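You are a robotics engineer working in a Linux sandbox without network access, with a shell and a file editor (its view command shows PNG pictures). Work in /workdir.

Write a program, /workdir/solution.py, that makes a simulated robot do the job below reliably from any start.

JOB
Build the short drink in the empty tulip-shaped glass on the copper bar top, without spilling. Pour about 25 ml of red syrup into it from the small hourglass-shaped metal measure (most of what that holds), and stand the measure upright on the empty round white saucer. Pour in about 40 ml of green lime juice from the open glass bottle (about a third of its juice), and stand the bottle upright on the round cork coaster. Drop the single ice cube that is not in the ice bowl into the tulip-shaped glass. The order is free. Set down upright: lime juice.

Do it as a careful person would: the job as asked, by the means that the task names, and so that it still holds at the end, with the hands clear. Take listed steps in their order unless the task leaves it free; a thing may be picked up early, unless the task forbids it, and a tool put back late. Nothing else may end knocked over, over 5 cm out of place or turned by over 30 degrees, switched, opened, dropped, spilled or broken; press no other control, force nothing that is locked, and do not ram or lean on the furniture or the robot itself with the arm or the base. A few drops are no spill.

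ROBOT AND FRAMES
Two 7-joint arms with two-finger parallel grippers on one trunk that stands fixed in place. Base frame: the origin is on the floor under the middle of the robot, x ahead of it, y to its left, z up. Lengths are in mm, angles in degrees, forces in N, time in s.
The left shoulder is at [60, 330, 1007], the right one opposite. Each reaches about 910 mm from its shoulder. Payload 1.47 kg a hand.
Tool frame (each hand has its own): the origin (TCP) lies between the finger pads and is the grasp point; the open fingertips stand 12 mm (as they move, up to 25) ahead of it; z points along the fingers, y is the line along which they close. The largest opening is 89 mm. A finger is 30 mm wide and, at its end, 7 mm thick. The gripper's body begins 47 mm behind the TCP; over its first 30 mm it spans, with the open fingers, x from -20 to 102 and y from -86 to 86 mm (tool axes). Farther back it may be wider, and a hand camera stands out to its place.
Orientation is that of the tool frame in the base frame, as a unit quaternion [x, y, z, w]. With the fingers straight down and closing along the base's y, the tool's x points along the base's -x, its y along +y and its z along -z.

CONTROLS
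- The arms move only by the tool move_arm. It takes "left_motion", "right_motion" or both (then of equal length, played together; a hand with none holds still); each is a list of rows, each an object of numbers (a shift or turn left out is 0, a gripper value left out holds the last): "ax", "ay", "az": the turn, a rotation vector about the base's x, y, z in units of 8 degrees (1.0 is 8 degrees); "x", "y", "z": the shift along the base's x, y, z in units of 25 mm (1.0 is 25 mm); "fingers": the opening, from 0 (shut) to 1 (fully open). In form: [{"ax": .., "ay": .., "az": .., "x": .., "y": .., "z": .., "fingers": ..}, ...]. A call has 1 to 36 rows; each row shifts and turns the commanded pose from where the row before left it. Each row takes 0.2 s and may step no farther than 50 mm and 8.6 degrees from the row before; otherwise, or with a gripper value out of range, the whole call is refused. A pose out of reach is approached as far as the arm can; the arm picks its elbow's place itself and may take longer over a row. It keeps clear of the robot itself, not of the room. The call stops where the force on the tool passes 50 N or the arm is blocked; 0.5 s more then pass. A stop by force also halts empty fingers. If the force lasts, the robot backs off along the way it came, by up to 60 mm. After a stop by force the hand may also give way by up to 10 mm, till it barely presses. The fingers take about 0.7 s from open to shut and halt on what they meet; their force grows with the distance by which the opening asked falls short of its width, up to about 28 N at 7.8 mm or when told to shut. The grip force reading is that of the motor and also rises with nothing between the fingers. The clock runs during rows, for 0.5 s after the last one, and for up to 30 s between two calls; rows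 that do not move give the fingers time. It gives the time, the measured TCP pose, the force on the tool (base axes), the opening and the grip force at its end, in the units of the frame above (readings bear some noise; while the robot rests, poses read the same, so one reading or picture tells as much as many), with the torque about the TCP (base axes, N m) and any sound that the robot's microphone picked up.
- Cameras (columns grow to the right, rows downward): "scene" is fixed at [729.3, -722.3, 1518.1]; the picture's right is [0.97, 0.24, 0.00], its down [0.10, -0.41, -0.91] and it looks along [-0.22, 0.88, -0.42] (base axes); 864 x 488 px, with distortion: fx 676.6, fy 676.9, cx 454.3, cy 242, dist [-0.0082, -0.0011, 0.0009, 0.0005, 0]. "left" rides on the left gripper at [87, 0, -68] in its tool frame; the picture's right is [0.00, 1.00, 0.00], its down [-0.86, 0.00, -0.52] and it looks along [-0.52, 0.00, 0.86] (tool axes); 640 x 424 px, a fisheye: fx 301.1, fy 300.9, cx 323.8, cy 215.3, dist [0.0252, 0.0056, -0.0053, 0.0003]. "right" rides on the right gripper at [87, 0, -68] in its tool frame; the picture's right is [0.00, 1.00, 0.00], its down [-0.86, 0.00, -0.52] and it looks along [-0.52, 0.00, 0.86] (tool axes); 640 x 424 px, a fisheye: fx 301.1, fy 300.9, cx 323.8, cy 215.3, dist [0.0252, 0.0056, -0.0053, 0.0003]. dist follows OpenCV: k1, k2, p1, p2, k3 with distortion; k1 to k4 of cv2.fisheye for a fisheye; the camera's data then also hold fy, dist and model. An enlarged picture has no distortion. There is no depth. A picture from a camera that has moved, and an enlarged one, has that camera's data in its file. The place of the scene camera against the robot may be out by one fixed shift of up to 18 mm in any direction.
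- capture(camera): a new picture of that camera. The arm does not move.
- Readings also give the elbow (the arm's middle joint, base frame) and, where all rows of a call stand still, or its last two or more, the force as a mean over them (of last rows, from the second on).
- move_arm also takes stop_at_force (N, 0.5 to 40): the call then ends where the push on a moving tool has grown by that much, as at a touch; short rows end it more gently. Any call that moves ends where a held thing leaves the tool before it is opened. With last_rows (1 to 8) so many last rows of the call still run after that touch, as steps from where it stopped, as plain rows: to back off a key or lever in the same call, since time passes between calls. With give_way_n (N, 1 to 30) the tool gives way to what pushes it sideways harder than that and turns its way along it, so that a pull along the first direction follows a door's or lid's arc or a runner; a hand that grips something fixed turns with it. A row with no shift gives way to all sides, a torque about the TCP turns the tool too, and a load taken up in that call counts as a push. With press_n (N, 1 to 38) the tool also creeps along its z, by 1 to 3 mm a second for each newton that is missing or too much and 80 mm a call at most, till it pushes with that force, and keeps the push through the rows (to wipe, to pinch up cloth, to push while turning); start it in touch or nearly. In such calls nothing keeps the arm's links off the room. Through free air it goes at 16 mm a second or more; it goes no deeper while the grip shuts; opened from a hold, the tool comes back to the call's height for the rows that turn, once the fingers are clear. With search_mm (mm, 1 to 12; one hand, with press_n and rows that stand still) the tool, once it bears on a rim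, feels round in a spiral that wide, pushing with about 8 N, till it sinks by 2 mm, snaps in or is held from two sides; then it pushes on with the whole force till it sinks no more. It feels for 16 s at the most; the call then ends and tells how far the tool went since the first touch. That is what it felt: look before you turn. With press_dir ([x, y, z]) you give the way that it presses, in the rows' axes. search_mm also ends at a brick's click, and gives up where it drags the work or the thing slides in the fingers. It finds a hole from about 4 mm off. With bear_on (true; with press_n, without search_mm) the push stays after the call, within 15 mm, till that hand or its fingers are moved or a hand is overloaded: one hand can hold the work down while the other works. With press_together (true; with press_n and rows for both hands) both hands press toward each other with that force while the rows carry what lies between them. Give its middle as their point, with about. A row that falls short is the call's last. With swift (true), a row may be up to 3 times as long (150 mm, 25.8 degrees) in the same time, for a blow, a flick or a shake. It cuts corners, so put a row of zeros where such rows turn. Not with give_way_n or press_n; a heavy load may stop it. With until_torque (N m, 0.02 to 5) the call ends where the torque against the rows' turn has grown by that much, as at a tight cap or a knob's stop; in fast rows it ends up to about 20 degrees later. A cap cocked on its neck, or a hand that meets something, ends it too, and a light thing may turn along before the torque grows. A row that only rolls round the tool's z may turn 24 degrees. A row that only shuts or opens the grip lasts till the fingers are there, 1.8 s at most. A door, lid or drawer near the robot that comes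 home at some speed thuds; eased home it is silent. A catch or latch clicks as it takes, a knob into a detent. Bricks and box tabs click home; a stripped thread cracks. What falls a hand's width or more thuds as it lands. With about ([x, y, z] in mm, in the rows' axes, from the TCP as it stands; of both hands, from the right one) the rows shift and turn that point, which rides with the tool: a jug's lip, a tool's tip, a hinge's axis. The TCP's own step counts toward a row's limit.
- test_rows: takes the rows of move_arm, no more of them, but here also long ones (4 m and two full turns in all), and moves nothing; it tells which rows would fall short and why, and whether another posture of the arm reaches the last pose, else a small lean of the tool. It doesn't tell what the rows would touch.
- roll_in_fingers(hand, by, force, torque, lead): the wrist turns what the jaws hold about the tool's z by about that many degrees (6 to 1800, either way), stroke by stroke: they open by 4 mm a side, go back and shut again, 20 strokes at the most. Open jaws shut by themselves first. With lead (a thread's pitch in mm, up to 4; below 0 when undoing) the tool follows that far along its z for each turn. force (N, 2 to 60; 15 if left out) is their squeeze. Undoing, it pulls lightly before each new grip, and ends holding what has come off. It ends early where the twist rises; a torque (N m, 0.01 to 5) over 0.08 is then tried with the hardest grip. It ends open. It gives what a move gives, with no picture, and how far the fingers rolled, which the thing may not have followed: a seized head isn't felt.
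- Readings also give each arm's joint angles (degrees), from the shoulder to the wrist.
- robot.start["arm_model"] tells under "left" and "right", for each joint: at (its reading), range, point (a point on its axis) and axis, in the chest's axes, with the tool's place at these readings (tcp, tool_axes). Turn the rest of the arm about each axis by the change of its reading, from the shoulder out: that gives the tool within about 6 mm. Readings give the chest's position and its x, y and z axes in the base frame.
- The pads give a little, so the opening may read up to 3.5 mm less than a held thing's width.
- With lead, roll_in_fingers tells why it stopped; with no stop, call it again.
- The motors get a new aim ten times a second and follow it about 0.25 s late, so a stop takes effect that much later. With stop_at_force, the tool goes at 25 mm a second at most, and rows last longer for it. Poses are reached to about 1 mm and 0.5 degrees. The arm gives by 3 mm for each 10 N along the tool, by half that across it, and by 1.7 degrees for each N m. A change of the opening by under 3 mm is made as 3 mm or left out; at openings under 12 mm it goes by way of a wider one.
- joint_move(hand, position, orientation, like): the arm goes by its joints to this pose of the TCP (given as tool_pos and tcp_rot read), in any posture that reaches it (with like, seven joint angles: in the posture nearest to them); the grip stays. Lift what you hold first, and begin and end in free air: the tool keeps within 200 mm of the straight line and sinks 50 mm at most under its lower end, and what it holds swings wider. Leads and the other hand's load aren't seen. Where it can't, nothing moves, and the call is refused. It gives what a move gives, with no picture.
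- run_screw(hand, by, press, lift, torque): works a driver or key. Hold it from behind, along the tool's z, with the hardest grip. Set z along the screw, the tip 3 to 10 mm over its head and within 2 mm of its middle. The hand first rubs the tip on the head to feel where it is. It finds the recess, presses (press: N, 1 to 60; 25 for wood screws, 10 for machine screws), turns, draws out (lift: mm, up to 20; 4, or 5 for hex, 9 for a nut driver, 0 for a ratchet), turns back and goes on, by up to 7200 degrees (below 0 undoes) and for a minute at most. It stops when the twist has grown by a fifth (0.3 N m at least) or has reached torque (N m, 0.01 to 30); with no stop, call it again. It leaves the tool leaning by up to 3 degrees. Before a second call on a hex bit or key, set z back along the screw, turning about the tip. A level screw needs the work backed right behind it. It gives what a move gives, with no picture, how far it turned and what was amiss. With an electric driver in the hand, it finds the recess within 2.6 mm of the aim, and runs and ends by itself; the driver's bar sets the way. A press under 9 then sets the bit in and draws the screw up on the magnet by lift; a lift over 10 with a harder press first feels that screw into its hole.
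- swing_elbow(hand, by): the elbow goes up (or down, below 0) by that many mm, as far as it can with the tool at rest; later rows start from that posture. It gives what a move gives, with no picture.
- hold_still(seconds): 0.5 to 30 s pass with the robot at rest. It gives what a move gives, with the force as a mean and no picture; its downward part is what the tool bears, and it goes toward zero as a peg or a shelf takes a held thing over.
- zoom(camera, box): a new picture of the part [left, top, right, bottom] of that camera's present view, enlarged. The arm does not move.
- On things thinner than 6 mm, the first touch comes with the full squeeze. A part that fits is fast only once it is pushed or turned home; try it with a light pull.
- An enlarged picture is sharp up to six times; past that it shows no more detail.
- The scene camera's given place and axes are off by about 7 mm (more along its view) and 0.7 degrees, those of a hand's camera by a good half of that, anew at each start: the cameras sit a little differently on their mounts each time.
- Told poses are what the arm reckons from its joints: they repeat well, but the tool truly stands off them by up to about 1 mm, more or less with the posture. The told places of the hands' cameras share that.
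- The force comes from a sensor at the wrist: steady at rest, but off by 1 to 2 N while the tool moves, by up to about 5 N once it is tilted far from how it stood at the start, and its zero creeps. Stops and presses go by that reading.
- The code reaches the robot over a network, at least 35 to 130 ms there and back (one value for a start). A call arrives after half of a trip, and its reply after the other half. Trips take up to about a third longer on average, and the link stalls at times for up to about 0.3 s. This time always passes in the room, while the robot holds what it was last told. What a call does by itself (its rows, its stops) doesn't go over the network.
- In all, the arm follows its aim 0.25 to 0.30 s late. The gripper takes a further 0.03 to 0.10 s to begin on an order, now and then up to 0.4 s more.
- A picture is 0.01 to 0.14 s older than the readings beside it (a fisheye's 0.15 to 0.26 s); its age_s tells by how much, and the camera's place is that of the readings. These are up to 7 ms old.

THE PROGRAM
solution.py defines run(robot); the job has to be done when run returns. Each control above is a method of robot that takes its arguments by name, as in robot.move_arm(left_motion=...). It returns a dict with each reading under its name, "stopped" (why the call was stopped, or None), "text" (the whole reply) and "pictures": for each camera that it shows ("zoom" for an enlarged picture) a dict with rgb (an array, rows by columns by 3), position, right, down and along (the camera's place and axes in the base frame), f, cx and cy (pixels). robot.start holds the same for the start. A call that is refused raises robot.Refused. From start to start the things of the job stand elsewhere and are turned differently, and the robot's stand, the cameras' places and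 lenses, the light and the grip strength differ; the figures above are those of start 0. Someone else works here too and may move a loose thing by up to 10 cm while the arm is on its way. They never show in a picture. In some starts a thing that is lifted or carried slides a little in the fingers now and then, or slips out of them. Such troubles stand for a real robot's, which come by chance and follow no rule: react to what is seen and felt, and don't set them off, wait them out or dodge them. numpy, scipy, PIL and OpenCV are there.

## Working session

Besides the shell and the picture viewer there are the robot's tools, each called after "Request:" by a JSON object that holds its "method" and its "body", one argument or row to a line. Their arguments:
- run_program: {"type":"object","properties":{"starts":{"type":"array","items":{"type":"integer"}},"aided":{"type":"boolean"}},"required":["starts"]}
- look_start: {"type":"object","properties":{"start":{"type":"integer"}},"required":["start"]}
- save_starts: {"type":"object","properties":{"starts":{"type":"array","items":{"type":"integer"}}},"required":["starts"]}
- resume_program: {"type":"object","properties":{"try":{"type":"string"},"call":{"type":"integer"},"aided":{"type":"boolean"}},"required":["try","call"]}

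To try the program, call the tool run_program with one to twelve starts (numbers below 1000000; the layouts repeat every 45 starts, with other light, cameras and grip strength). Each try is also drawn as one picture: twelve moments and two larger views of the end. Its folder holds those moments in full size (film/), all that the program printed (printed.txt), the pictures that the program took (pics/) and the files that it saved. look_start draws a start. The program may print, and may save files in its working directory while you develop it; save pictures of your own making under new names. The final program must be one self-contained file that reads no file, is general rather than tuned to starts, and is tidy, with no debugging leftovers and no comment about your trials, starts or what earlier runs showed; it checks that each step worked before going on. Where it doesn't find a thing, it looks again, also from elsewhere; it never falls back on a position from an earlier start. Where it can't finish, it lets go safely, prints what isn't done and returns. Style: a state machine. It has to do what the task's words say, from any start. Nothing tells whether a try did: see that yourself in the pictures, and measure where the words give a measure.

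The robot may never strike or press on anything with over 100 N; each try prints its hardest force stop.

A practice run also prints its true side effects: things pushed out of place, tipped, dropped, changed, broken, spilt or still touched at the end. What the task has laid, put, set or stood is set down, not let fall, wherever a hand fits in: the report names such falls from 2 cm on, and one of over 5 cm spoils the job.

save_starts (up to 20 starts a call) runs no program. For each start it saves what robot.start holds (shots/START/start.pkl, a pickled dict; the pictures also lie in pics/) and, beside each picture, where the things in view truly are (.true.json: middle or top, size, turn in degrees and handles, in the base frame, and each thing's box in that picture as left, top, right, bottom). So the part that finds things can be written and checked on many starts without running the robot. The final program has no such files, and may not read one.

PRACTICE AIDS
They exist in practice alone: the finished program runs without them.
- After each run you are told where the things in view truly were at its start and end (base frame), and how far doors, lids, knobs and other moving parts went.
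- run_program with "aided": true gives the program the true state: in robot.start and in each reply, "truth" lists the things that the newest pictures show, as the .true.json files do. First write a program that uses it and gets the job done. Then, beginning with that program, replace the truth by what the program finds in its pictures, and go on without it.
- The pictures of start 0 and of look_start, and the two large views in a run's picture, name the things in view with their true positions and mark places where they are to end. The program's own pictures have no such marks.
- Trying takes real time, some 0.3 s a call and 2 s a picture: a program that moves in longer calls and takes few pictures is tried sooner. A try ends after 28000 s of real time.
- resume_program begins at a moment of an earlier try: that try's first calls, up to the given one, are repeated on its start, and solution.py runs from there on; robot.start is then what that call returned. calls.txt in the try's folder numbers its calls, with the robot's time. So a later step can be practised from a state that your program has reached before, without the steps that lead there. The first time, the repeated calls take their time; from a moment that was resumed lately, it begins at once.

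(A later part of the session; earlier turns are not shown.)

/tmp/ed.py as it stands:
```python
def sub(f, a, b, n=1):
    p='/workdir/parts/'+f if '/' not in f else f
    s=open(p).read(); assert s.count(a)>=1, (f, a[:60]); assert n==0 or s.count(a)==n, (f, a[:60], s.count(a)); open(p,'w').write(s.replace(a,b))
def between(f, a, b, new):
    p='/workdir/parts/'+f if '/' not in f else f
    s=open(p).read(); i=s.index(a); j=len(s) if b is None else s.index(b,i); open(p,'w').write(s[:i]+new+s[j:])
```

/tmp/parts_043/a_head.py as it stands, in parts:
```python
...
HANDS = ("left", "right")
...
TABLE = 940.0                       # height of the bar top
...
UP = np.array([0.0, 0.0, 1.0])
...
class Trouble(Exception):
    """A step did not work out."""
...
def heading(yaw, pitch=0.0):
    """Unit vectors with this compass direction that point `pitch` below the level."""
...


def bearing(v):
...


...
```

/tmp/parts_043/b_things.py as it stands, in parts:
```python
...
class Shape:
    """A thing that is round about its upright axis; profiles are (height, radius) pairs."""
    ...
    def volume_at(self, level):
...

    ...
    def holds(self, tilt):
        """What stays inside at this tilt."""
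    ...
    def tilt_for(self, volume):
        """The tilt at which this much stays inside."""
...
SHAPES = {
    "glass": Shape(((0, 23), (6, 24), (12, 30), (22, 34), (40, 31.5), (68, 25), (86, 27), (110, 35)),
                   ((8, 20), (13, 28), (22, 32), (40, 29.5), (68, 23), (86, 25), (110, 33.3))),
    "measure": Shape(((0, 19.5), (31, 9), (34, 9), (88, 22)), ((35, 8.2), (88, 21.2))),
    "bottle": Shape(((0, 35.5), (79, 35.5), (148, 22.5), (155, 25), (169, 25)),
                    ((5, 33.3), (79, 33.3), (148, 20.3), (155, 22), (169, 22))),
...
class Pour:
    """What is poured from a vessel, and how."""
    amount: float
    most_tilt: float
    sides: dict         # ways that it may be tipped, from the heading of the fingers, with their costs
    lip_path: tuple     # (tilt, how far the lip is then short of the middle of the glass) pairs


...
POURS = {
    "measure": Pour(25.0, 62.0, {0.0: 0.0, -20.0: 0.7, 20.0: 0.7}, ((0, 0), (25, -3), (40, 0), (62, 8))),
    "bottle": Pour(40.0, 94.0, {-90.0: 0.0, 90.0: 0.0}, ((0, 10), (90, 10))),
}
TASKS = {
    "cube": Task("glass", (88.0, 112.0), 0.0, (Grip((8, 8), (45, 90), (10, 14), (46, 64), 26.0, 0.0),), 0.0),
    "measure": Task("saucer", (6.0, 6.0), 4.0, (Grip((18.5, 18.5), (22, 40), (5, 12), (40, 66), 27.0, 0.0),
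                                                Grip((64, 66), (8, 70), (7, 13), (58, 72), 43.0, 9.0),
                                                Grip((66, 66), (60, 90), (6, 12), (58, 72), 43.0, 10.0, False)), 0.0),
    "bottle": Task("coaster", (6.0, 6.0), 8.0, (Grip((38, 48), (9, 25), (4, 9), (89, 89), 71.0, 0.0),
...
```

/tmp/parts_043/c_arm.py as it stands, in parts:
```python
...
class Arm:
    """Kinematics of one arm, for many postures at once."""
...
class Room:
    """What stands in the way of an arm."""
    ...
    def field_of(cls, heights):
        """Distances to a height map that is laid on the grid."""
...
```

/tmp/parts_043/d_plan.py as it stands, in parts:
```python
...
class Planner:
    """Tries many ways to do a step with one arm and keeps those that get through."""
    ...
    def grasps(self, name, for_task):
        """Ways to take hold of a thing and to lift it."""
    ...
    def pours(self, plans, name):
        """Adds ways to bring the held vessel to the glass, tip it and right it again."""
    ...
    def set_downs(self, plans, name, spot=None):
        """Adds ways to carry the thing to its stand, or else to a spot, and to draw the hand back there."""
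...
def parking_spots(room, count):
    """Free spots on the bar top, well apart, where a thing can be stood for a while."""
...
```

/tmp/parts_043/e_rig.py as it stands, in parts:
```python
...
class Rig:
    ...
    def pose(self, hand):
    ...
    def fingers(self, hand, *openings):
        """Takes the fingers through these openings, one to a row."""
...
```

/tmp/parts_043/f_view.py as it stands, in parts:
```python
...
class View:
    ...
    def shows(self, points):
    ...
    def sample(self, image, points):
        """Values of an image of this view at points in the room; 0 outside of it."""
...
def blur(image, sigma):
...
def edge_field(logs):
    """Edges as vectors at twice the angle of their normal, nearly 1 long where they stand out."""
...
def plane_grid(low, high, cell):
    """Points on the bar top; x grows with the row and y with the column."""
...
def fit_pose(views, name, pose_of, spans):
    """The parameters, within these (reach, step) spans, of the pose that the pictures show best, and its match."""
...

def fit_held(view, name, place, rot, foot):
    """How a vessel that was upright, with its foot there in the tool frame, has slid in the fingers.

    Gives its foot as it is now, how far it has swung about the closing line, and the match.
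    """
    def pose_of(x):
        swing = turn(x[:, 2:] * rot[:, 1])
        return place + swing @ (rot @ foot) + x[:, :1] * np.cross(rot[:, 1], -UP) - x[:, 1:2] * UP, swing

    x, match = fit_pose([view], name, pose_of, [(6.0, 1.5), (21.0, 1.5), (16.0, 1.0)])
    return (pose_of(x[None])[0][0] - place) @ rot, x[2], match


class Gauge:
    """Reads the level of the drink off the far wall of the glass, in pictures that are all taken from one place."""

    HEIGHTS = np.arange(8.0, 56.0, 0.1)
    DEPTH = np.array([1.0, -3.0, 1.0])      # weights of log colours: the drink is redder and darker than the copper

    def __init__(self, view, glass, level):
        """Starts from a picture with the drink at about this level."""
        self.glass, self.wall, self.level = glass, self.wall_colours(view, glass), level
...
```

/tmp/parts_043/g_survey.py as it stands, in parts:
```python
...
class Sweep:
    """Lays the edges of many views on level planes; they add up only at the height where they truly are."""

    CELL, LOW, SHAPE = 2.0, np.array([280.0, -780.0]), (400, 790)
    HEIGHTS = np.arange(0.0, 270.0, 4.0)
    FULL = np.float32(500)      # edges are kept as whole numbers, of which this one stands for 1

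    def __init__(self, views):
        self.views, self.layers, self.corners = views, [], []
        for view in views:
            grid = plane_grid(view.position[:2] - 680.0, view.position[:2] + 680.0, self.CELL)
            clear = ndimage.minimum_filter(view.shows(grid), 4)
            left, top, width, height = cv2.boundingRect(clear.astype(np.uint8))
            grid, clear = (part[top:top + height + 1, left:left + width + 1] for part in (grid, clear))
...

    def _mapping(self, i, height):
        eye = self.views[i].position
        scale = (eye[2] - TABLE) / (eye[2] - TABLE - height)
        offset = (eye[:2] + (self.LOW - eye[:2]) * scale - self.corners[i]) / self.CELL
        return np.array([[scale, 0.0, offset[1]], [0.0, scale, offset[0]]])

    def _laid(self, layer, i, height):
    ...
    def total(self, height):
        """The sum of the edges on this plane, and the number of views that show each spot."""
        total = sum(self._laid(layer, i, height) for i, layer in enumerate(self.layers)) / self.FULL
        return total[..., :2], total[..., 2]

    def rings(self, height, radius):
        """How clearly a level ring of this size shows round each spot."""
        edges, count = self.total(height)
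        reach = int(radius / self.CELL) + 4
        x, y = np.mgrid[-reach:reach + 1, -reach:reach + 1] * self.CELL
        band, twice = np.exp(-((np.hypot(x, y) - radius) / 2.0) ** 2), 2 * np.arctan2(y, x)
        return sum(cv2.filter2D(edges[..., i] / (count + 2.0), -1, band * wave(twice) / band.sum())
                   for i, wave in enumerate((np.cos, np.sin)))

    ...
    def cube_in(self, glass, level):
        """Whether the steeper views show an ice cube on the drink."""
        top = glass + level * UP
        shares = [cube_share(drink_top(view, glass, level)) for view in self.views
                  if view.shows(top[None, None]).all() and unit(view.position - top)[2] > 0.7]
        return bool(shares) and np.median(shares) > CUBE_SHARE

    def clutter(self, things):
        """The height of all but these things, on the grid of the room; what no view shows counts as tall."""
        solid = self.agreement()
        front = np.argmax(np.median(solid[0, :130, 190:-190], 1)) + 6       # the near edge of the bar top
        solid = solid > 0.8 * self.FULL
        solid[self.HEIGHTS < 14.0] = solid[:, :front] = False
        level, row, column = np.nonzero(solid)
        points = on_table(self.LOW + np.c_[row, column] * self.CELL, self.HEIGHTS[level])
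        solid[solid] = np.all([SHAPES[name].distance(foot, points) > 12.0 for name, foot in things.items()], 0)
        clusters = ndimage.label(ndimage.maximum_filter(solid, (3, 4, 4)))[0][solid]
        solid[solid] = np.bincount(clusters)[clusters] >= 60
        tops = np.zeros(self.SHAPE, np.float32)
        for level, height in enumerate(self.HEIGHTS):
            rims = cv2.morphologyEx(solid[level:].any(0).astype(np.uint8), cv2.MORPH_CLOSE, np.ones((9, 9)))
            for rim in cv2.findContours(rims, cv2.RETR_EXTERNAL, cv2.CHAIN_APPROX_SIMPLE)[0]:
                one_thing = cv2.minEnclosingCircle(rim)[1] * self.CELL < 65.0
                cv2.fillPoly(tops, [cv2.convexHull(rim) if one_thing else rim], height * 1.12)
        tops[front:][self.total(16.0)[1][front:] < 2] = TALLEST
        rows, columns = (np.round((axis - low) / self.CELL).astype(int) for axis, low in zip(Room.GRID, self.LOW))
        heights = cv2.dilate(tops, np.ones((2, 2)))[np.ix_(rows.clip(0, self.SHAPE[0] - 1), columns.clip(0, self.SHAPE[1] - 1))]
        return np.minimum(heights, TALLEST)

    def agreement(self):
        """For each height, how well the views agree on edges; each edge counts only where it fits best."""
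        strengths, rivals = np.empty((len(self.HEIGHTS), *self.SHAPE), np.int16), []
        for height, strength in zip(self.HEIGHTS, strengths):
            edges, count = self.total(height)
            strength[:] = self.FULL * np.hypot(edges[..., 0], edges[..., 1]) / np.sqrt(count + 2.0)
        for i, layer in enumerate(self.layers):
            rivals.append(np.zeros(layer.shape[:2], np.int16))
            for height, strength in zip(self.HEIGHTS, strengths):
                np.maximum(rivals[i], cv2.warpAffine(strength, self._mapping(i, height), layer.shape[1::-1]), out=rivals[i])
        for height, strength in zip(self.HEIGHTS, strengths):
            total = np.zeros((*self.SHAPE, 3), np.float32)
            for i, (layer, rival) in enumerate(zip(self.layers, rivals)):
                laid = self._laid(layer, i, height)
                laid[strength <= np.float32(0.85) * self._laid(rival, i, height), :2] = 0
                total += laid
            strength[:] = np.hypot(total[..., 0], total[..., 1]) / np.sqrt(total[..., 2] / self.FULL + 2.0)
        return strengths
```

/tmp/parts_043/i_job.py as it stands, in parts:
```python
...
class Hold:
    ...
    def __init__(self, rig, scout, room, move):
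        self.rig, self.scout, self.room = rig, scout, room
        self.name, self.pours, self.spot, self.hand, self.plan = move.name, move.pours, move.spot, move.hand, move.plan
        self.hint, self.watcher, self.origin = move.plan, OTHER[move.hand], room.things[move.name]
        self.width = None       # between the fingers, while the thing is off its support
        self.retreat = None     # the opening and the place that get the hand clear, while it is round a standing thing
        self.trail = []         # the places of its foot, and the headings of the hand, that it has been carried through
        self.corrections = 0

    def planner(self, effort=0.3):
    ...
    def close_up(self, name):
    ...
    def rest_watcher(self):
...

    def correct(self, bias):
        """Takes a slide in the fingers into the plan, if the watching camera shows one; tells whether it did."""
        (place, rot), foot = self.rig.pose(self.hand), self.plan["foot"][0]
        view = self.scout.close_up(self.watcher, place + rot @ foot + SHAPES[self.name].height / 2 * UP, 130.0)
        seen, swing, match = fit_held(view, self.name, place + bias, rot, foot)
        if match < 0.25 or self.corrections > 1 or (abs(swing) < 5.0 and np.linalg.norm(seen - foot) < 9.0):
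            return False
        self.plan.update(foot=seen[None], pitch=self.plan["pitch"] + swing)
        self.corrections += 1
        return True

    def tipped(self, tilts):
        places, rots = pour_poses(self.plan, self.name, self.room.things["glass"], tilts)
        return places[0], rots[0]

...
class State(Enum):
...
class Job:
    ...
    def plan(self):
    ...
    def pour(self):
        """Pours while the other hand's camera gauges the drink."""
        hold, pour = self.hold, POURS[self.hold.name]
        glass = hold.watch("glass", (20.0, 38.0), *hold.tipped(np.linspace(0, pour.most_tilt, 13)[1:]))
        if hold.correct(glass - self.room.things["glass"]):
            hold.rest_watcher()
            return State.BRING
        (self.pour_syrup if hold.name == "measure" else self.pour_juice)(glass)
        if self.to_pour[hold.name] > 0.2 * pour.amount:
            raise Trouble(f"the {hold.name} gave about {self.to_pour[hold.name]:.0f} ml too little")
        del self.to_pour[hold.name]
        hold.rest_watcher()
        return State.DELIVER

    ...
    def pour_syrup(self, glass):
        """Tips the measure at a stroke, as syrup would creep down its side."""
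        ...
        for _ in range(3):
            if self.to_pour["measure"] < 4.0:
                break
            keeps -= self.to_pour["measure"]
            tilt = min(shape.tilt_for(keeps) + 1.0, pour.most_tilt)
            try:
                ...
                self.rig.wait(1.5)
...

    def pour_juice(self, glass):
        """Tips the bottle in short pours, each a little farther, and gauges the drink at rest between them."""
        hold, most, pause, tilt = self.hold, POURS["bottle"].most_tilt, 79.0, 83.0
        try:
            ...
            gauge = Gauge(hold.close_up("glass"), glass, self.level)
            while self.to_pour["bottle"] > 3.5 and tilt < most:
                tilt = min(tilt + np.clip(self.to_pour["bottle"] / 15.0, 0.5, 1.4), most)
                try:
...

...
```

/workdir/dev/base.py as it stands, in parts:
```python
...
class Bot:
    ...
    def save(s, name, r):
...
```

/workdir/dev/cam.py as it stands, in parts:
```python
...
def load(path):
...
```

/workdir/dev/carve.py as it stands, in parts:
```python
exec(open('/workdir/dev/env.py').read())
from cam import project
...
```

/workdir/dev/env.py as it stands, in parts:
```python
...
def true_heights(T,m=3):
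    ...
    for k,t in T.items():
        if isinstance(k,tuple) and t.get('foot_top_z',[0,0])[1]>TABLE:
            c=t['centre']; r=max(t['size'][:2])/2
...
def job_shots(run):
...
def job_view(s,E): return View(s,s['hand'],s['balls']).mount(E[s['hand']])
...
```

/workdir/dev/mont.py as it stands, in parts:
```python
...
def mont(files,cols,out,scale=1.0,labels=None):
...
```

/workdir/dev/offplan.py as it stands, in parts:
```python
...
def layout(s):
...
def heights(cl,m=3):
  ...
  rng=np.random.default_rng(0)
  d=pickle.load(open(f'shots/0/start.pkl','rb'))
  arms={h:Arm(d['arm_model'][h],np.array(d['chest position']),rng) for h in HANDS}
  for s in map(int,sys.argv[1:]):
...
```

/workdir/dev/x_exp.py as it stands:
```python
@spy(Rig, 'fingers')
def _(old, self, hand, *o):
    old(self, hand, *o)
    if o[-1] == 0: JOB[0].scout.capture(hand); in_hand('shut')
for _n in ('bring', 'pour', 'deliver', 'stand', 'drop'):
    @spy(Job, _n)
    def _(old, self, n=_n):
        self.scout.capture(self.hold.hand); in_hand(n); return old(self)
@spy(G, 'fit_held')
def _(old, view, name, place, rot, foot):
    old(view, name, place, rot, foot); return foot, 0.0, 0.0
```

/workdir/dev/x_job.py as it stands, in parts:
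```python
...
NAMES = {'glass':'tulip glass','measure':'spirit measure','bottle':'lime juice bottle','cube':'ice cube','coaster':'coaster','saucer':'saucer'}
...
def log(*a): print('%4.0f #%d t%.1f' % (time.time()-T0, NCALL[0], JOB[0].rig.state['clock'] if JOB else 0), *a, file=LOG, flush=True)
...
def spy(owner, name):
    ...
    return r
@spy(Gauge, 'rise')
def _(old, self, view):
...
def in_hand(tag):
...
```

View /workdir/view/a.png

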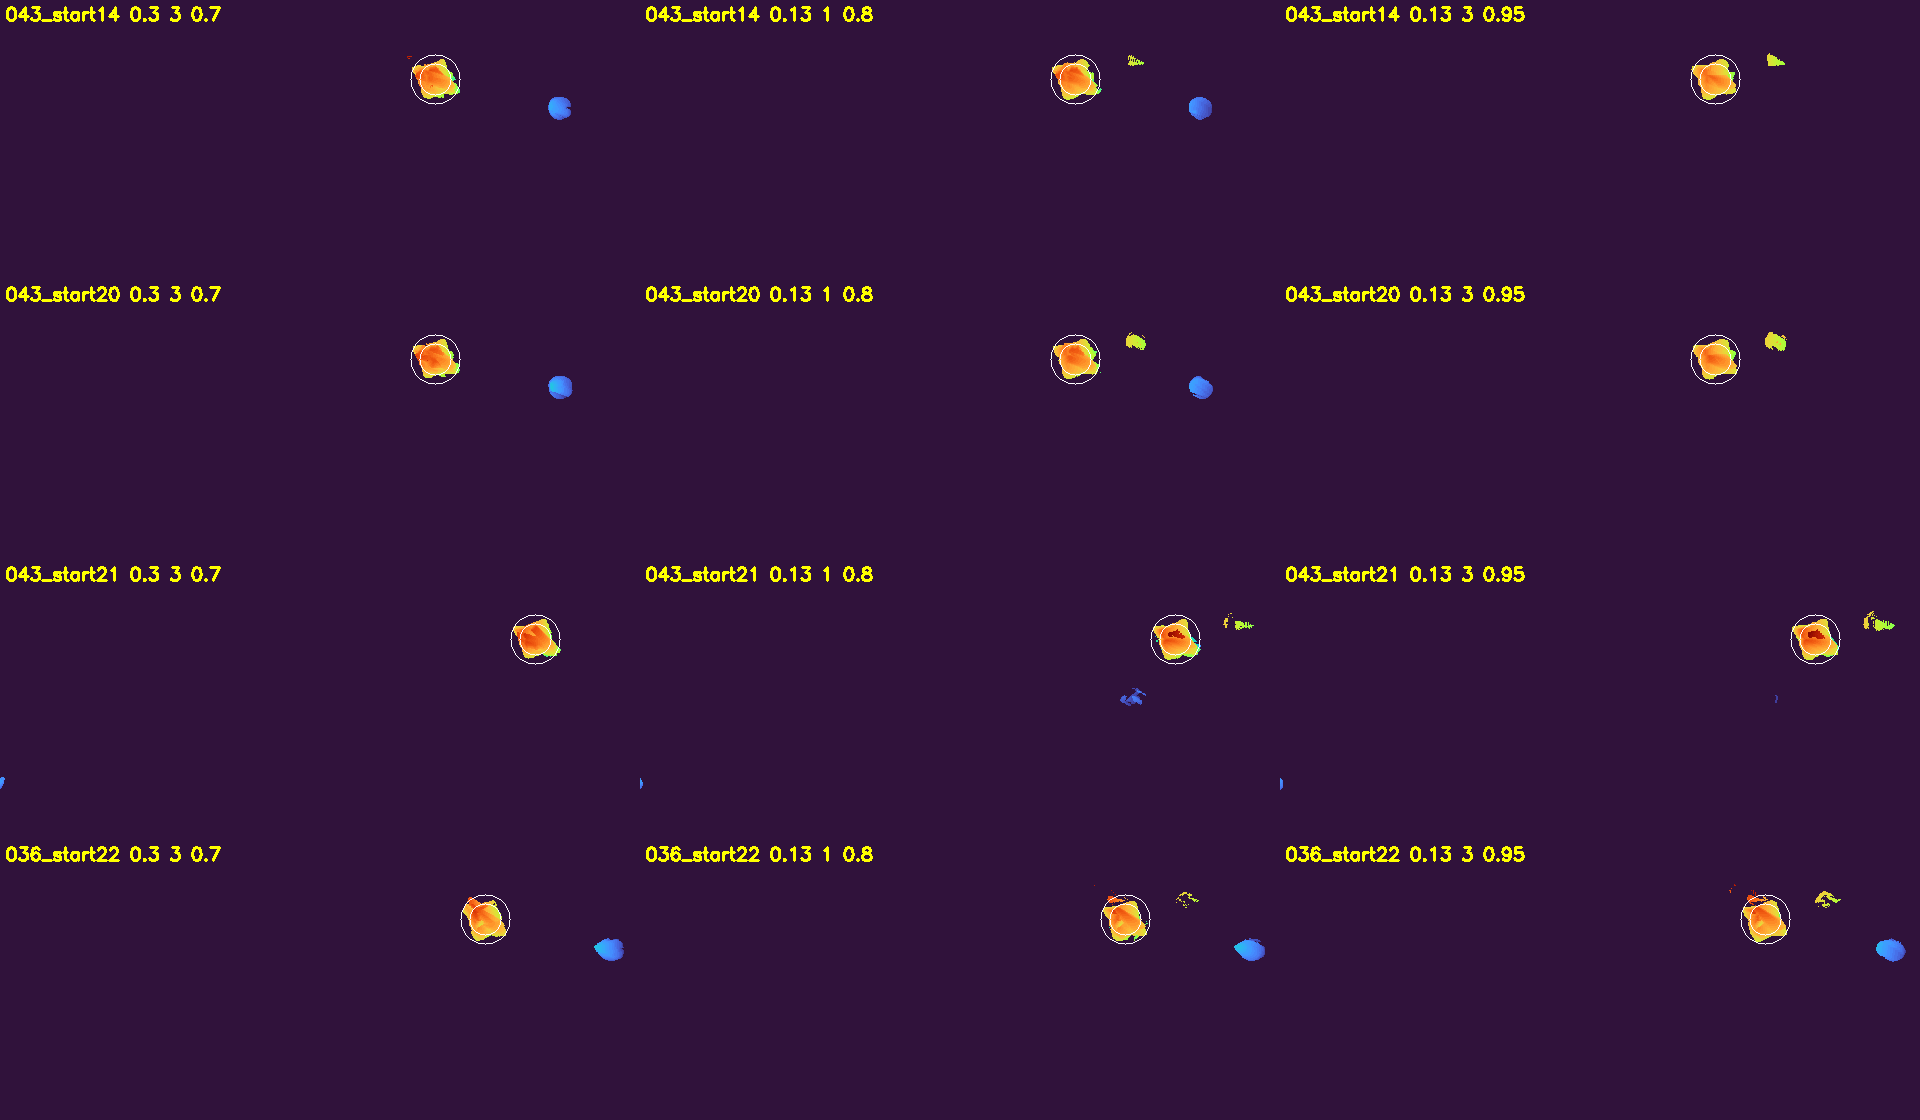

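```bash
cd /workdir && export OMP_NUM_THREADS=1 OPENBLAS_NUM_THREADS=1 && cat > /tmp/e1.py <<'E'
exec(open('/tmp/ed.py').read())
between('g_survey.py','    FULL = np.float32(500)','    def _mapping','''    FULL = np.float32(500)      # layers are kept as whole numbers, of which this one stands for 1
    MARGIN = 1.12               # on the height of the clutter

    def __init__(self, views):
        middle = plane_grid((450.0, -500.0), (900.0, 500.0), 10.0)
        self.copper = {hand: np.median(np.concatenate([view.sample(view.logs, middle)[view.shows(middle)]
                                                       for view in views if view.camera == hand]), 0) for hand in HANDS}
        self.views, self.layers, self.corners = views, [], []
        for view in views:
            grid = plane_grid(view.position[:2] - 680.0, view.position[:2] + 680.0, self.CELL)
            clear = ndimage.minimum_filter(view.shows(grid), 4)
            left, top, width, height = cv2.boundingRect(clear.astype(np.uint8))
            grid, clear = (part[top:top + height + 1, left:left + width + 1] for part in (grid, clear))
            green = (view.sample(blur(view.logs, 1.0), grid) - self.copper[view.camera]) @ [-0.5, 1.0, -0.5] > 0.3
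            layer = np.dstack([edge_field(view.sample(view.logs, grid)), clear, ndimage.maximum_filter(green, 3)])
            self.layers.append(np.round(layer * clear[..., None] * self.FULL).astype(np.int16))
            self.corners.append(grid[0, 0, :2].copy())

''')
sub('g_survey.py','''        """The sum of the edges on this plane, and the number of views that show each spot."""
        total = sum(self._laid(layer, i, height) for i, layer in enumerate(self.layers)) / self.FULL
        return total[..., :2], total[..., 2]''','''        """The sum of the edges on this plane, how many views show each spot, and how many show it green."""
        total = sum(self._laid(layer, i, height) for i, layer in enumerate(self.layers)) / self.FULL
        return total[..., :2], total[..., 2], total[..., 3]''')
sub('g_survey.py','edges, count = self.total(height)','edges, count, _ = self.total(height)',2)
sub('g_survey.py','''        solid = solid > 0.8 * self.FULL
''','''        solid = solid > 0.8 * self.FULL
        for height, plane in zip(self.HEIGHTS, solid):      # leaves have few clear edges, but their colour tells
            _, count, green = self.total(height * self.MARGIN)
            plane |= green > np.maximum(0.7 * count, 2.5)
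''')
sub('g_survey.py','height * 1.12','height * self.MARGIN')
sub('g_survey.py','total = np.zeros((*self.SHAPE, 3), np.float32)','total = np.zeros((*self.SHAPE, 4), np.float32)')
E
python3 /tmp/e1.py && cat > /tmp/hm2.py <<'E'
exec(open('/workdir/dev/env.py').read())
ims=[];labs=[]
for run in sys.argv[1:]:
    S,E,T,ST=job_shots(run); V=[]
    for s in S:
        if s['state']!='survey': break
        V.append(job_view(s,E))
    things=pickle.load(open(sorted(glob.glob(f'/workdir/runs/{run}/plan*.pkl'),key=lambda f:int(f.split('plan')[1][:-4]))[0],'rb'))[0]
    t0=time.process_time(); H=Sweep(V).clutter(things); print(run,len(V),'%.0fs'%(time.process_time()-t0))
    np.save(f'/workdir/runs/{run}/newH.npy',H.astype(np.float16))
    im=cv2.resize(cv2.applyColorMap((H/265*255).astype(np.uint8),cv2.COLORMAP_TURBO),None,fx=2.2,fy=2.2,interpolation=cv2.INTER_NEAREST)
    for k,t in T.items():
        if isinstance(k,tuple) and t.get('foot_top_z',[0,0])[1]>TABLE+20 and k[0]!='ice cube':
            c=(np.array(t['centre'][:2])-Room.LOW[:2])/4*2.2; cv2.circle(im,(int(c[1]),int(c[0])),int(max(t['size'][:2])/8*2.2),(255,255,255),1)
            i,j=(c/2.2).astype(int)
            if 0<=i<H.shape[0] and 0<=j<H.shape[1]: cv2.putText(im,'%d/%d'%(H[i,j],t['foot_top_z'][1]-TABLE),(int(c[1])-20,int(c[0])+(t['foot_top_z'][0]>TABLE+30)*12),0,0.35,(255,255,255),1)
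    ims.append(im[30:400]); labs.append(run)
mont(ims,2,'view/a.png',labels=labs)
E
time python3 /tmp/hm2.py $(ls runs | grep ^043)
```

```text
043_start14 26 45s
043_start19 26 44s
043_start20 26 46s
043_start21 26 45s
043_start22 26 44s
043_start24 26 46s
real	2m54.191s
user	4m10.033s
sys	0m20.094s
```

View /workdir/view/a.png

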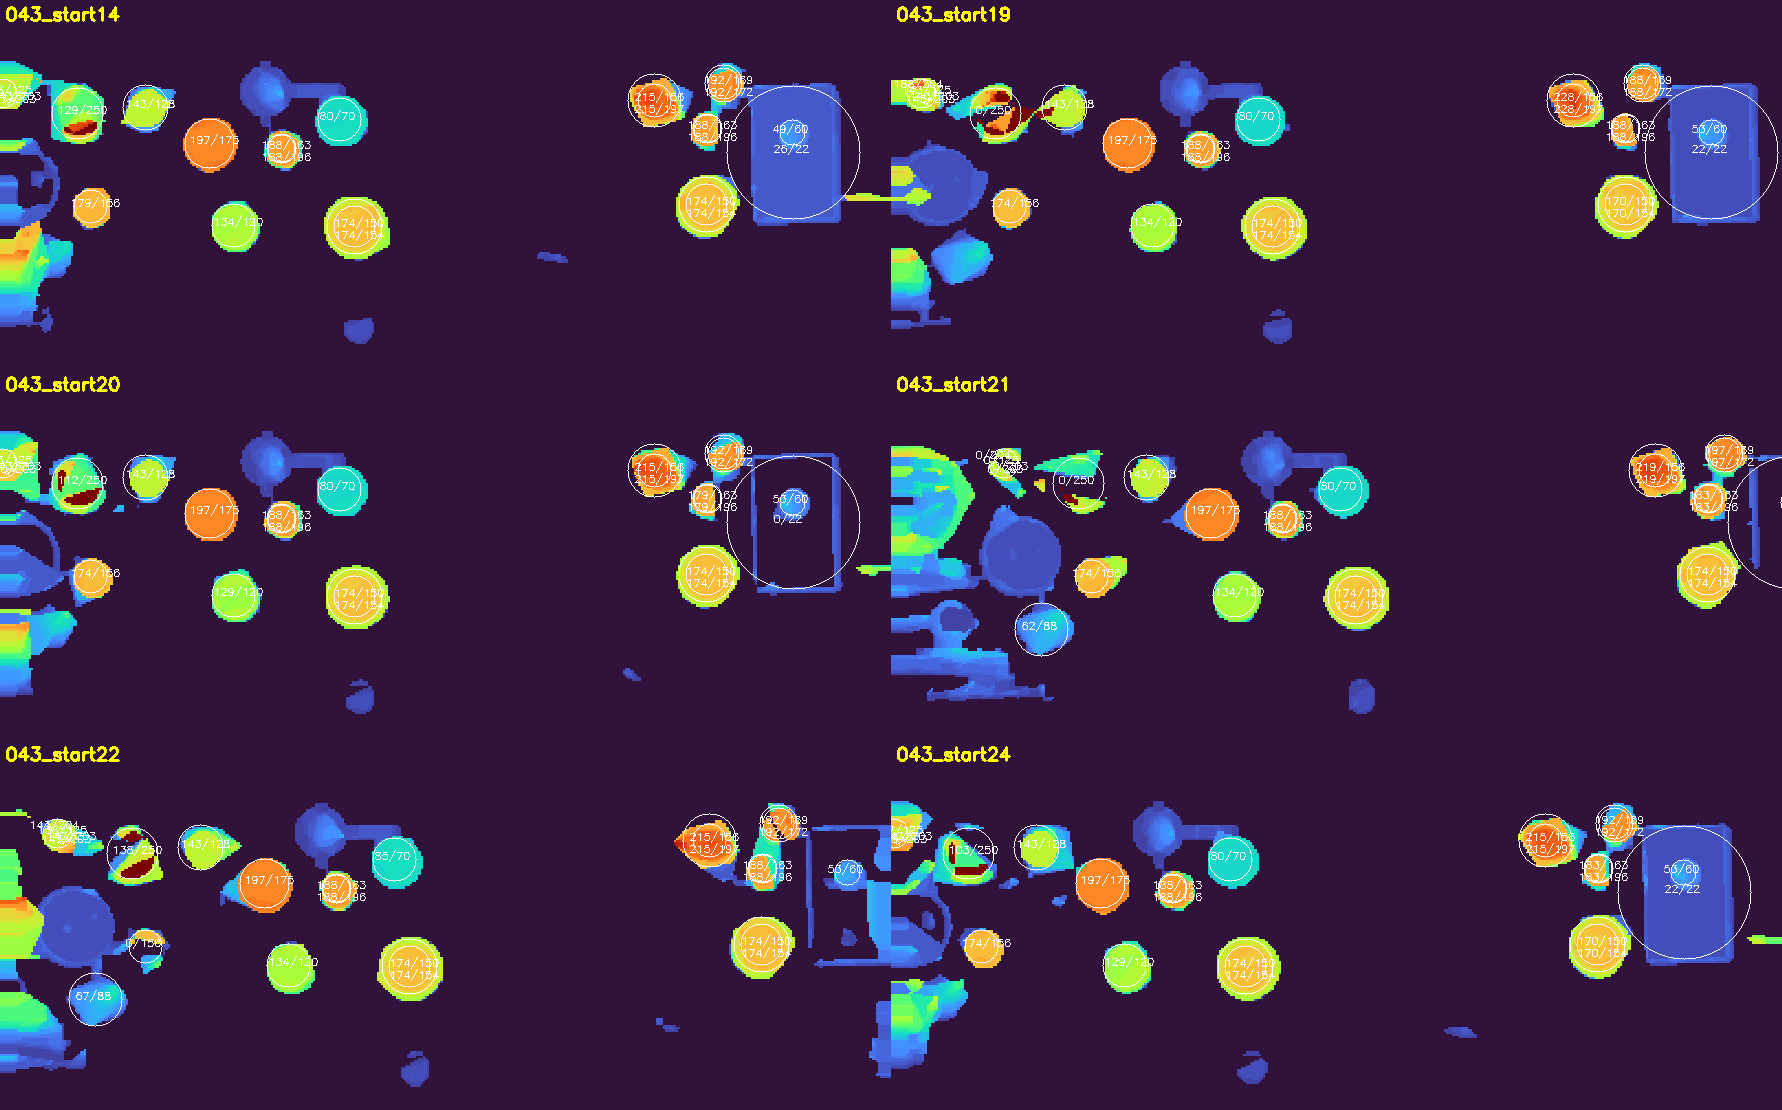

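```bash
cd /workdir && export OMP_NUM_THREADS=1 OPENBLAS_NUM_THREADS=1 && timeout 500 python3 /tmp/sk.py | grep bottle; grep -h -A3 "in hand pour" runs/043*/log.txt | grep -v confirm | cut -c1-170 | head -60
```

```text
032_start14 bottle 195 true 1.0 | -5.6 -1.6 m0.25 | -5.6 -1.4 m0.37 | -5.2 -1.1 m0.43 | nobias 0.2
034_start13 bottle 140 true -0.4 | 0.1 4.6 m0.33 | 0.2 4.6 m0.32 | -0.2 4.7 m0.31 | nobias 0.7
034_start14 bottle 218 true -0.1 | -1.5 -4.3 m0.27 | -1.4 -4.5 m0.33 | -1.3 -4.1 m0.33 | nobias -1.1
036_start18 bottle 173 true -0.3 | -0.0 -1.6 m0.33 | -0.1 -1.6 m0.37 | -0.1 -1.7 m0.38 | nobias 0.5
036_start18 bottle 327 true -0.3 | -1.4 -1.1 m0.33 | -1.3 -1.2 m0.35 | -1.3 -1.2 m0.36 | nobias -0.2
036_start20 bottle 299 true -0.2 | -4.3 0.2 m0.39 | -3.6 -0.1 m0.36 | -32.8 0.3 m0.35 | nobias -1.4
036_start22 bottle 164 true 0.4 | 0.3 1.3 m0.36 | 0.3 1.2 m0.36 | 0.2 1.0 m0.37 | nobias 2.4
036_start23 bottle 168 true 0.7 | -0.6 -0.6 m0.41 | -0.5 0.6 m0.43 | -0.5 1.1 m0.40 | nobias 0.1
043_start14 bottle 180 true 0.4 | -1.3 -1.2 m0.28 | -1.5 -1.4 m0.33 | -2.0 -1.2 m0.33 | nobias -1.4
043_start19 bottle 295 true 0.2 | -1.6 -1.4 m0.35 | -1.6 -1.5 m0.35 | -1.5 -1.6 m0.38 | nobias -0.2
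043_start20 bottle 215 true 1.5 | -1.0 0.3 m0.36 | -1.4 0.2 m0.37 | -1.5 0.2 m0.37 | nobias 1.3
043_start21 bottle 174 true -0.2 | -1.8 3.0 m0.37 | -1.6 2.8 m0.41 | -1.6 2.9 m0.43 | nobias -1.5
043_start22 bottle 178 true 1.2 | 1.0 1.5 m0.35 | 1.4 1.3 m0.43 | 0.2 1.4 m0.45 | nobias 3.0
043_start24 bottle 177 true 1.4 | 1.4 1.3 m0.25 | 1.1 1.5 m0.27 | -1.2 1.5 m0.27 | nobias 2.0
 415 #115 t177.3    in hand pour tilt 0 middle off [ 0.3 -0.4 -2.6] w 28.9 F 26
 415 #115 t177.3 POUR measure left width 28.9
 438 #121 t187.3    watch right away 726 elev 34 from -108 hidden 0.00
--
 633 #174 t281.0    in hand pour tilt 0 middle off [ 0.4 -0.7  1.9] w 69.7 F 26
 633 #174 t281.0 POUR bottle left width 69.7
 646 #178 t288.4    watch right away 649 elev 38 from -102 hidden 0.00
--
 426 #117 t184.0    in hand pour tilt 2 middle off [-2.  -1.2  1. ] w 26.5 F 24
 426 #117 t184.0 POUR measure left width 26.5
 457 #123 t195.6    watch right away 580 elev 35 from -113 hidden 0.00
--
 944 #289 t467.5    in hand pour tilt 0 middle off [ 0.1 -1.2  1.2] w 69.1 F 28
 944 #289 t467.5 POUR bottle left width 69.1
 955 #293 t474.4    watch right away 769 elev 40 from -88 hidden 0.00
--
 481 #142 t220.7    in hand pour tilt 2 middle off [-2.2 -0.   1.9] w 26.9 F 27
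 481 #142 t220.7 POUR measure left width 26.9
 512 #148 t230.7    watch right away 763 elev 26 from -108 hidden 0.00
--
 779 #209 t345.6    in hand pour tilt 0 middle off [-1.2 -0.1  0.2] w 69.9 F 26
 779 #209 t345.6 POUR bottle left width 69.9
 790 #213 t353.0    watch right away 714 elev 42 from -103 hidden 0.00
--
 414 #109 t173.0    in hand pour tilt 0 middle off [1.4 0.2 0.6] w 28.4 F 22
 414 #109 t173.0 POUR measure left width 28.4
 435 #114 t180.8    watch right away 678 elev 45 from -87 hidden 0.25
--
 638 #168 t279.2    in hand pour tilt 1 middle off [-0.1 -0.5 -2.4] w 70.4 F 23
 638 #168 t279.2 POUR bottle left width 70.4
 653 #172 t287.7    watch right away 607 elev 41 from -82 hidden 0.00
--
 365 #115 t170.1    in hand pour tilt 1 middle off [-1.1 -0.4 -0.6] w 27.6 F 21
 365 #115 t170.1 POUR measure left width 27.6
 384 #118 t176.5    watch right away 536 elev 48 from -82 hidden 0.31
--
 576 #173 t275.1    in hand pour tilt 0 middle off [-1.4 -0.6 -1. ] w 69.1 F 19
 576 #173 t275.1 POUR bottle left width 69.1
 587 #176 t282.3    watch right away 755 elev 37 from -100 hidden 0.00
--
 395 #111 t172.7    in hand pour tilt 0 middle off [ 0.3 -0.2  0.6] w 27.7 F 28
 395 #111 t172.7 POUR measure left width 27.7
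 419 #117 t182.4    watch right away 592 elev 41 from -95 hidden 0.00
--
 614 #170 t280.0    in hand pour tilt 1 middle off [-2.   0.  -1.6] w 68.4 F 26
 614 #170 t280.0 POUR bottle left width 68.4
 632 #175 t289.6    watch right away 729 elev 33 from -108 hidden 0.00
```

```bash
cd /workdir && export OMP_NUM_THREADS=1 OPENBLAS_NUM_THREADS=1 && cat > /tmp/v.py <<'E'
exec(open('/workdir/dev/env.py').read())
g=SHAPES['glass']; m=SHAPES['measure']
for ins in (g.inside, ((9.5,20),(14,28))+g.inside[2:], ((9,20),(14,28))+g.inside[2:]):
    s=Shape(g.outside,ins); print([round(float(s.volume_at(z)),1) for z in (18.6,19.9,21.2,33,34)])
print(m.holds(0),[ (t,round(m.holds(0)-m.holds(t),1)) for t in range(40,63,2)], m.tilt_for(m.holds(0)-25))
E
python3 /tmp/v.py; grep -h "level" runs/043*/log.txt | cut -c1-100; cat /tmp/mv.py
```

```text
[24.2, 28.1, 32.1, 68.3, 71.2]
[20.5, 24.3, 28.3, 64.6, 67.5]
[21.4, 25.2, 29.2, 65.5, 68.4]
38.324860555913666 [(40, 18.9), (42, 19.9), (44, 21.0), (46, 22.0), (48, 23.1), (50, 24.2), (52, 25.3), (54, 26.5), (56, 27.7), (58, 29.0), (60, 30.2), (62, 31.6)] 51.423046216350095
 478 #129 t196.6    level 0.0 -> 20.5, rise 29.9 ml, due -4.9
 706 #186 t302.2    level 20.3 -> 20.3, rise 0.0 ml, due 40.0
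 736 #190 t309.9    level 20.3 -> 20.3, rise 0.0 ml, due 40.0
 783 #194 t317.9    level 20.3 -> 25.9, rise 17.7 ml, due 22.3
 830 #198 t326.3    level 25.9 -> 31.4, rise 16.7 ml, due 5.6
 870 #202 t334.8    level 31.4 -> 34.7, rise 9.6 ml, due -4.0
 496 #131 t206.3    level 0.0 -> 20.4, rise 29.6 ml, due -4.6
1007 #301 t488.0    level 19.7 -> 19.7, rise 0.0 ml, due 40.0
1061 #305 t496.0    level 19.7 -> 21.1, rise 4.3 ml, due 35.7
1120 #309 t504.0    level 21.1 -> 26.1, rise 15.8 ml, due 19.9
1173 #313 t512.2    level 26.1 -> 32.1, rise 18.1 ml, due 1.7
 559 #156 t240.0    level 0.0 -> 21.0, rise 31.4 ml, due -6.4
 826 #221 t366.7    level 19.7 -> 19.7, rise 0.0 ml, due 40.0
 866 #225 t374.6    level 19.7 -> 21.2, rise 4.6 ml, due 35.4
 910 #229 t382.7    level 21.2 -> 25.1, rise 12.4 ml, due 23.0
 955 #233 t391.0    level 25.1 -> 32.2, rise 21.5 ml, due 1.5
 476 #122 t189.9    level 0.0 -> 18.6, rise 24.2 ml, due 0.8
 714 #180 t301.4    level 19.9 -> 19.9, rise 0.0 ml, due 40.0
 758 #184 t309.1    level 19.9 -> 21.8, rise 5.9 ml, due 34.1
 803 #188 t317.2    level 21.8 -> 25.3, rise 11.1 ml, due 23.0
 848 #192 t325.4    level 25.3 -> 31.7, rise 19.4 ml, due 3.5
 896 #196 t333.9    level 31.7 -> 33.9, rise 6.4 ml, due -2.9
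 423 #126 t185.6    level 0.0 -> 18.6, rise 24.2 ml, due 0.8
 640 #184 t295.8    level 20.2 -> 20.2, rise 0.0 ml, due 40.0
 681 #188 t303.5    level 20.2 -> 20.2, rise 0.0 ml, due 40.0
 735 #192 t311.4    level 20.2 -> 26.7, rise 20.5 ml, due 19.5
 775 #196 t319.5    level 26.7 -> 31.4, rise 14.2 ml, due 5.3
 815 #200 t327.8    level 31.4 -> 33.6, rise 6.4 ml, due -1.1
 458 #125 t191.5    level 0.0 -> 19.8, rise 27.8 ml, due -2.8
 684 #183 t303.0    level 20.6 -> 20.6, rise 0.0 ml, due 40.0
 710 #187 t310.7    level 20.6 -> 20.6, rise 0.0 ml, due 40.0
 747 #191 t318.4    level 20.6 -> 26.8, rise 19.5 ml, due 20.5
 786 #195 t326.4    level 26.8 -> 31.6, rise 14.5 ml, due 6.0
 819 #199 t334.5    level 31.6 -> 34.4, rise 8.2 ml, due -2.2
exec(open('/workdir/dev/env.py').read())
M=SHAPES['measure']
def ring_fit(v,E,make,spans):
    axes=[np.arange(a,b+1e-6,s) for a,b,s in spans]; grid=np.stack(np.meshgrid(*axes,indexing='ij'),-1).reshape(-1,len(spans))
    ang=np.arange(0,360,5.); c,r=make(grid); P=c[:,None]+r[:,None,None]*heading(ang)
    m=len(grid)//2; run=v.project(P[m]+0.1*heading(ang+90))-v.project(P[m]); tw=2*np.arctan2(-run[:,1],run[:,0])
    f=np.concatenate([v.sample(E,P[i:i+20000]) for i in range(0,len(P),20000)]); sc=(f[...,0]*np.cos(tw)+f[...,1]*np.sin(tw)).mean(1); i=np.argmax(sc)
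    return grid[i],P[i],sc[i]
ims=[];labs=[]
for run in sys.argv[1:]:
    S,E,T,ST=job_shots(run); own=[s for s in S if s['hold'] and s['hold'][0]=='measure' and s['hand']==s['hold'][1] and s['state'] in ('take','bring','pour')]
    pics=[own[1],own[3],own[4]]; res=[]
    for s in pics:
        v=job_view(s,E); ed=edge_field(v.logs); t=s['truth']['measure']; top=np.array(t['centre'],float)+44*UP
        x,P,sc=ring_fit(v,ed,lambda g:(top+g,np.full(len(g),21.6)),[(-6,6,.5),(-6,6,.5),(-5,5,.5)]); top=top+x
        im=s['rgb'][...,::-1].copy(); lo=(12,45) if s is pics[-1] else (1.5,10)
        red=v.logs@np.array([1,-1,0],np.float32); 
        y,Q,sc2=ring_fit(v,ed,lambda g:(top+g*[1,1,-1],M.bore_at(88-g[:,2])),[(-2,2,.5),(-2,2,.5),(*lo,.25)])
        c=v.project(top); k=2.2; im=cv2.warpAffine(im,np.array([[k,0,230-k*c[0]],[0,k,230-k*c[1]]]),(460,460),flags=cv2.INTER_CUBIC)
        for R,col in ((P,(0,255,0)),(Q,(255,255,0))):
            for q in (v.project(R[::2])-c)*k+230: cv2.circle(im,(int(q[0]*8),int(q[1]*8)),8,col,-1,cv2.LINE_AA,3)
        ims.append(im); labs.append('%s %d d%.1f %.1fml'%(run[-2:],s['call'],y[2],M.volume_at(88-y[2]))); print(labs[-1],x,y,sc,sc2)
mont([i for j,i in enumerate(ims) if j%3],4,'view/a.png',labels=[i for j,i in enumerate(labs) if j%3])
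```

```bash
cd /workdir && export OMP_NUM_THREADS=1 OPENBLAS_NUM_THREADS=1 && cat > /tmp/e2.py <<'E'
exec(open('/tmp/ed.py').read())
sub('b_things.py','((8, 20), (13, 28), (22, 32)','((9.5, 20), (14, 28), (22, 32)')
sub('b_things.py','''    amount: float
''','''    amount: float
    slack: float        # by which it may fall short
''')
sub('b_things.py','Pour(25.0, 62.0,','Pour(25.0, 6.0, 62.0,')
sub('b_things.py','Pour(40.0, 94.0,','Pour(40.0, 3.5, 94.0,')
between('f_view.py','def fit_held','class Gauge','''def fit_sunk(view, name, foot):
    """How far a vessel that is held upright hangs under this place of its foot; 0 unless the picture shows it."""
    middle, aside = 15.0, np.cross(UP, heading(bearing(foot - view.position)))

    def pose_of(x):
        return foot - (middle + x[:, :1]) * UP + x[:, 1:] * aside, np.tile(np.eye(3), (len(x), 1, 1))

    x, match = fit_pose([view], name, pose_of, [(24.0, 1.5), (6.0, 1.5)])
    return middle + x[0] if match > 0.2 else 0.0


''')
sub('i_job.py','''        self.corrections = 0
''','')
between('i_job.py','    def correct(self','    def tipped','''    def check_sag(self):
        """Has the watching camera make sure that the vessel has not sunk in the fingers."""
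        place, rot = self.rig.pose(self.hand)
        foot = place + rot @ self.plan["foot"][0]
        view = self.scout.close_up(self.watcher, foot + SHAPES[self.name].height / 2 * UP, 130.0)
        sunk = fit_sunk(view, self.name, foot)
        if sunk > 8.0:
            self.plan["foot"] = self.plan["foot"] - sunk * UP @ rot
            raise Trouble(f"the {self.name} has sunk in the fingers")

''')
sub('i_job.py','''        if hold.correct(glass - self.room.things["glass"]):
            hold.rest_watcher()
            return State.BRING
''','''        if TASKS[hold.name].sag:
            hold.check_sag()
''')
sub('i_job.py','> 0.2 * pour.amount:','> pour.slack:')
sub('i_job.py','if self.to_pour["measure"] < 4.0:','if self.to_pour["measure"] <= pour.slack:')
sub('i_job.py','shape.tilt_for(keeps) + 1.0','shape.tilt_for(keeps) + 3.0')
sub('i_job.py','hold, most, pause, tilt = self.hold, POURS["bottle"].most_tilt, 79.0, 83.0','hold, pour, pause, tilt = self.hold, POURS["bottle"], 79.0, 83.0')
sub('i_job.py','> 3.5 and tilt < most:','> pour.slack and tilt < pour.most_tilt:')
sub('i_job.py','0.5, 1.4), most)','0.5, 1.4), pour.most_tilt)')
between('/workdir/dev/x_job.py',"@spy(G, 'fit_held')","@spy(Gauge","""@spy(G, 'fit_sunk')
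def _(old, view, name, foot):
    r = old(view, name, foot); t = TRUTH.get(NAMES[name])
    log('   sunk %.1f' % r, *(() if t is None else ('true %.1f' % (foot[2]+SHAPES[name].height/2-t['centre'][2]),)))
    return r
""")
open('/workdir/dev/x_exp.py','w').write('''for _n in ('bring', 'pour', 'deliver', 'stand', 'drop'):
    @spy(Job, _n)
    def _(old, self, n=_n):
        in_hand(n); return old(self)
''')
E
python3 /tmp/e2.py && python3 dev/build.py dev/x_job.py dev/x_exp.py && (timeout 570 python3 dev/offplan.py 32 42 44 9 17 > /tmp/op1.txt & timeout 570 python3 dev/offplan.py 35 3 43 20 26 27 28 29 30 31 33 34 > /tmp/op2.txt; wait); cat /tmp/op1.txt /tmp/op2.txt
```

```text
2020 lines
32  104s
42 mLP>S w27 p36 c5.4 | bRP>S w71 p19 c5.8 | cL>S w26 p48 c3.7 h97 13s
44 mLP>S w43 p57 c14.1 | bLP>S w71 p18 c6.0 | cL>S w26 p46 c3.7 h93 11s
 9 bL>[557  90] w71 p14 c1.2 | mLP>S w27 p22 c6.1 | bLP>[557   0] w71 p13 c3.6 | cL>S w26 p45 c3.5 h93 | bR>S w50 p28 c4.9 49s
17 mRP>[569 -87] w27 p22 c6.9 | mL>S w27 p28 c3.2 | bRP>S w71 p19 c9.7 | cR>S w26 p45 c5.2 h98 14s
35 mRP>[649 192] w27 p32 c9.5 | bLP>S w71 p10 c5.4 | cL>S w26 p45 c3.4 h92 | mR>[559   2] w27 p38 c1.1 | mL>S w27 p23 c7.1 60s
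 3 mRP>S w43 p23 c20.3 | bLP>S w71 p15 c5.3 | cR>S w26 p49 c3.5 h98 30s
43 mLP>S w43 p60 c18.2 | bLP>S w71 p13 c5.9 | cR>S w26 p49 c3.6 h94 9s
20 mLP>S w43 p33 c19.4 | bLP>S w71 p14 c5.3 | cR>S w26 p45 c3.9 h93 10s
26 mLP>S w27 p28 c4.2 | bLP>S w71 p20 c7.8 | cL>S w26 p46 c3.3 h94 13s
27 mLP>S w27 p37 c4.6 | bRP>S w71 p15 c5.8 | cL>S w26 p48 c3.4 h96 12s
28 mLP>S w27 p37 c5.0 | bRP>S w71 p18 c6.6 | cL>S w26 p75 c7.7 h105 9s
29 mLP>S w27 p35 c4.6 | bLP>S w71 p19 c5.7 | cL>S w26 p55 c3.7 h96 13s
30 mLP>S w27 p31 c5.0 | bRP>S w71 p11 c6.2 | cL>S w26 p48 c3.6 h95 14s
31 mRP>S w27 p34 c4.9 | bRP>S w71 p20 c6.3 | cR>S w26 p52 c3.4 h95 9s
33 mLP>S w27 p37 c8.4 | bLP>S w71 p18 c6.1 | cR>S w26 p51 c3.2 h95 11s
34 cR>[ 558 -115] w26 p78 c0.9 h0 | mRP>S w27 p31 c8.2 | bLP>S w71 p15 c5.7 | cR>S w26 p52 c3.6 h95 20s
```

```bash
cd /workdir && export OMP_NUM_THREADS=1 OPENBLAS_NUM_THREADS=1 && cat > /tmp/l32.py <<'E'
import sys; s=int(sys.argv[1]); sys.argv=sys.argv[:1]; __name__='x'
exec(open('/workdir/dev/offplan.py').read())
np.set_printoptions(precision=1,suppress=True,linewidth=180)
rng=np.random.default_rng(0); d=pickle.load(open(f'shots/0/start.pkl','rb'))
arms={h:Arm(d['arm_model'][h],np.array(d['chest position']),rng) for h in HANDS}
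at,cl,cy=layout(s); print(at,cy); room=Room(Room.field_of(heights(cl)),at,cy); print(parking_spots(room,6))
for name in TASKS:
  for h in HANDS:
    P=Planner(arms[h],room,2.0); g=P.grasps(name,True); g2=P.grasps(name,False)
    p=P.pours(g,name) if name in POURS else g
    print(name,h,'grasps',len(g),'any',len(g2),'pours',len(p),'set',len(P.set_downs(p,name)),'direct set',len(P.set_downs(g2,name)))
im=cv2.resize(cv2.applyColorMap((heights(cl)/265*255).astype(np.uint8),cv2.COLORMAP_TURBO),None,fx=3,fy=3,interpolation=cv2.INTER_NEAREST)
for k,f in at.items():
    c=(f[:2]-Room.LOW[:2])/4*3; cv2.circle(im,(int(c[1]),int(c[0])),int(SHAPES[k].radius/4*3),(255,255,255),1); cv2.putText(im,k,(int(c[1])-15,int(c[0])),0,0.4,(255,255,255),1)
cv2.imwrite('view/a.png',im)
E
python3 /tmp/l32.py 32
```

```text
{'glass': array([774., -52., 940.]), 'measure': array([661., 313., 940.]), 'bottle': array([614., 119., 940.]), 'cube': array([536., 224., 940.]), 'coaster': array([736.,  84., 940.]), 'saucer': array([947., 213., 940.])} -15.0
[array([556., -92., 940.]), array([556.,  -2., 940.]), array([556.,  88., 940.]), array([556., 178., 940.]), array([646., 188., 940.]), array([646., -12., 940.])]
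cube left grasps 457 any 474 pours 457 set 21 direct set 12
cube right grasps 424 any 424 pours 424 set 40 direct set 40
measure left grasps 0 any 0 pours 0 set 0 direct set 0
measure right grasps 0 any 0 pours 0 set 0 direct set 0
bottle left grasps 482 any 982 pours 68 set 40 direct set 40
bottle right grasps 596 any 1120 pours 26 set 40 direct set 40
```

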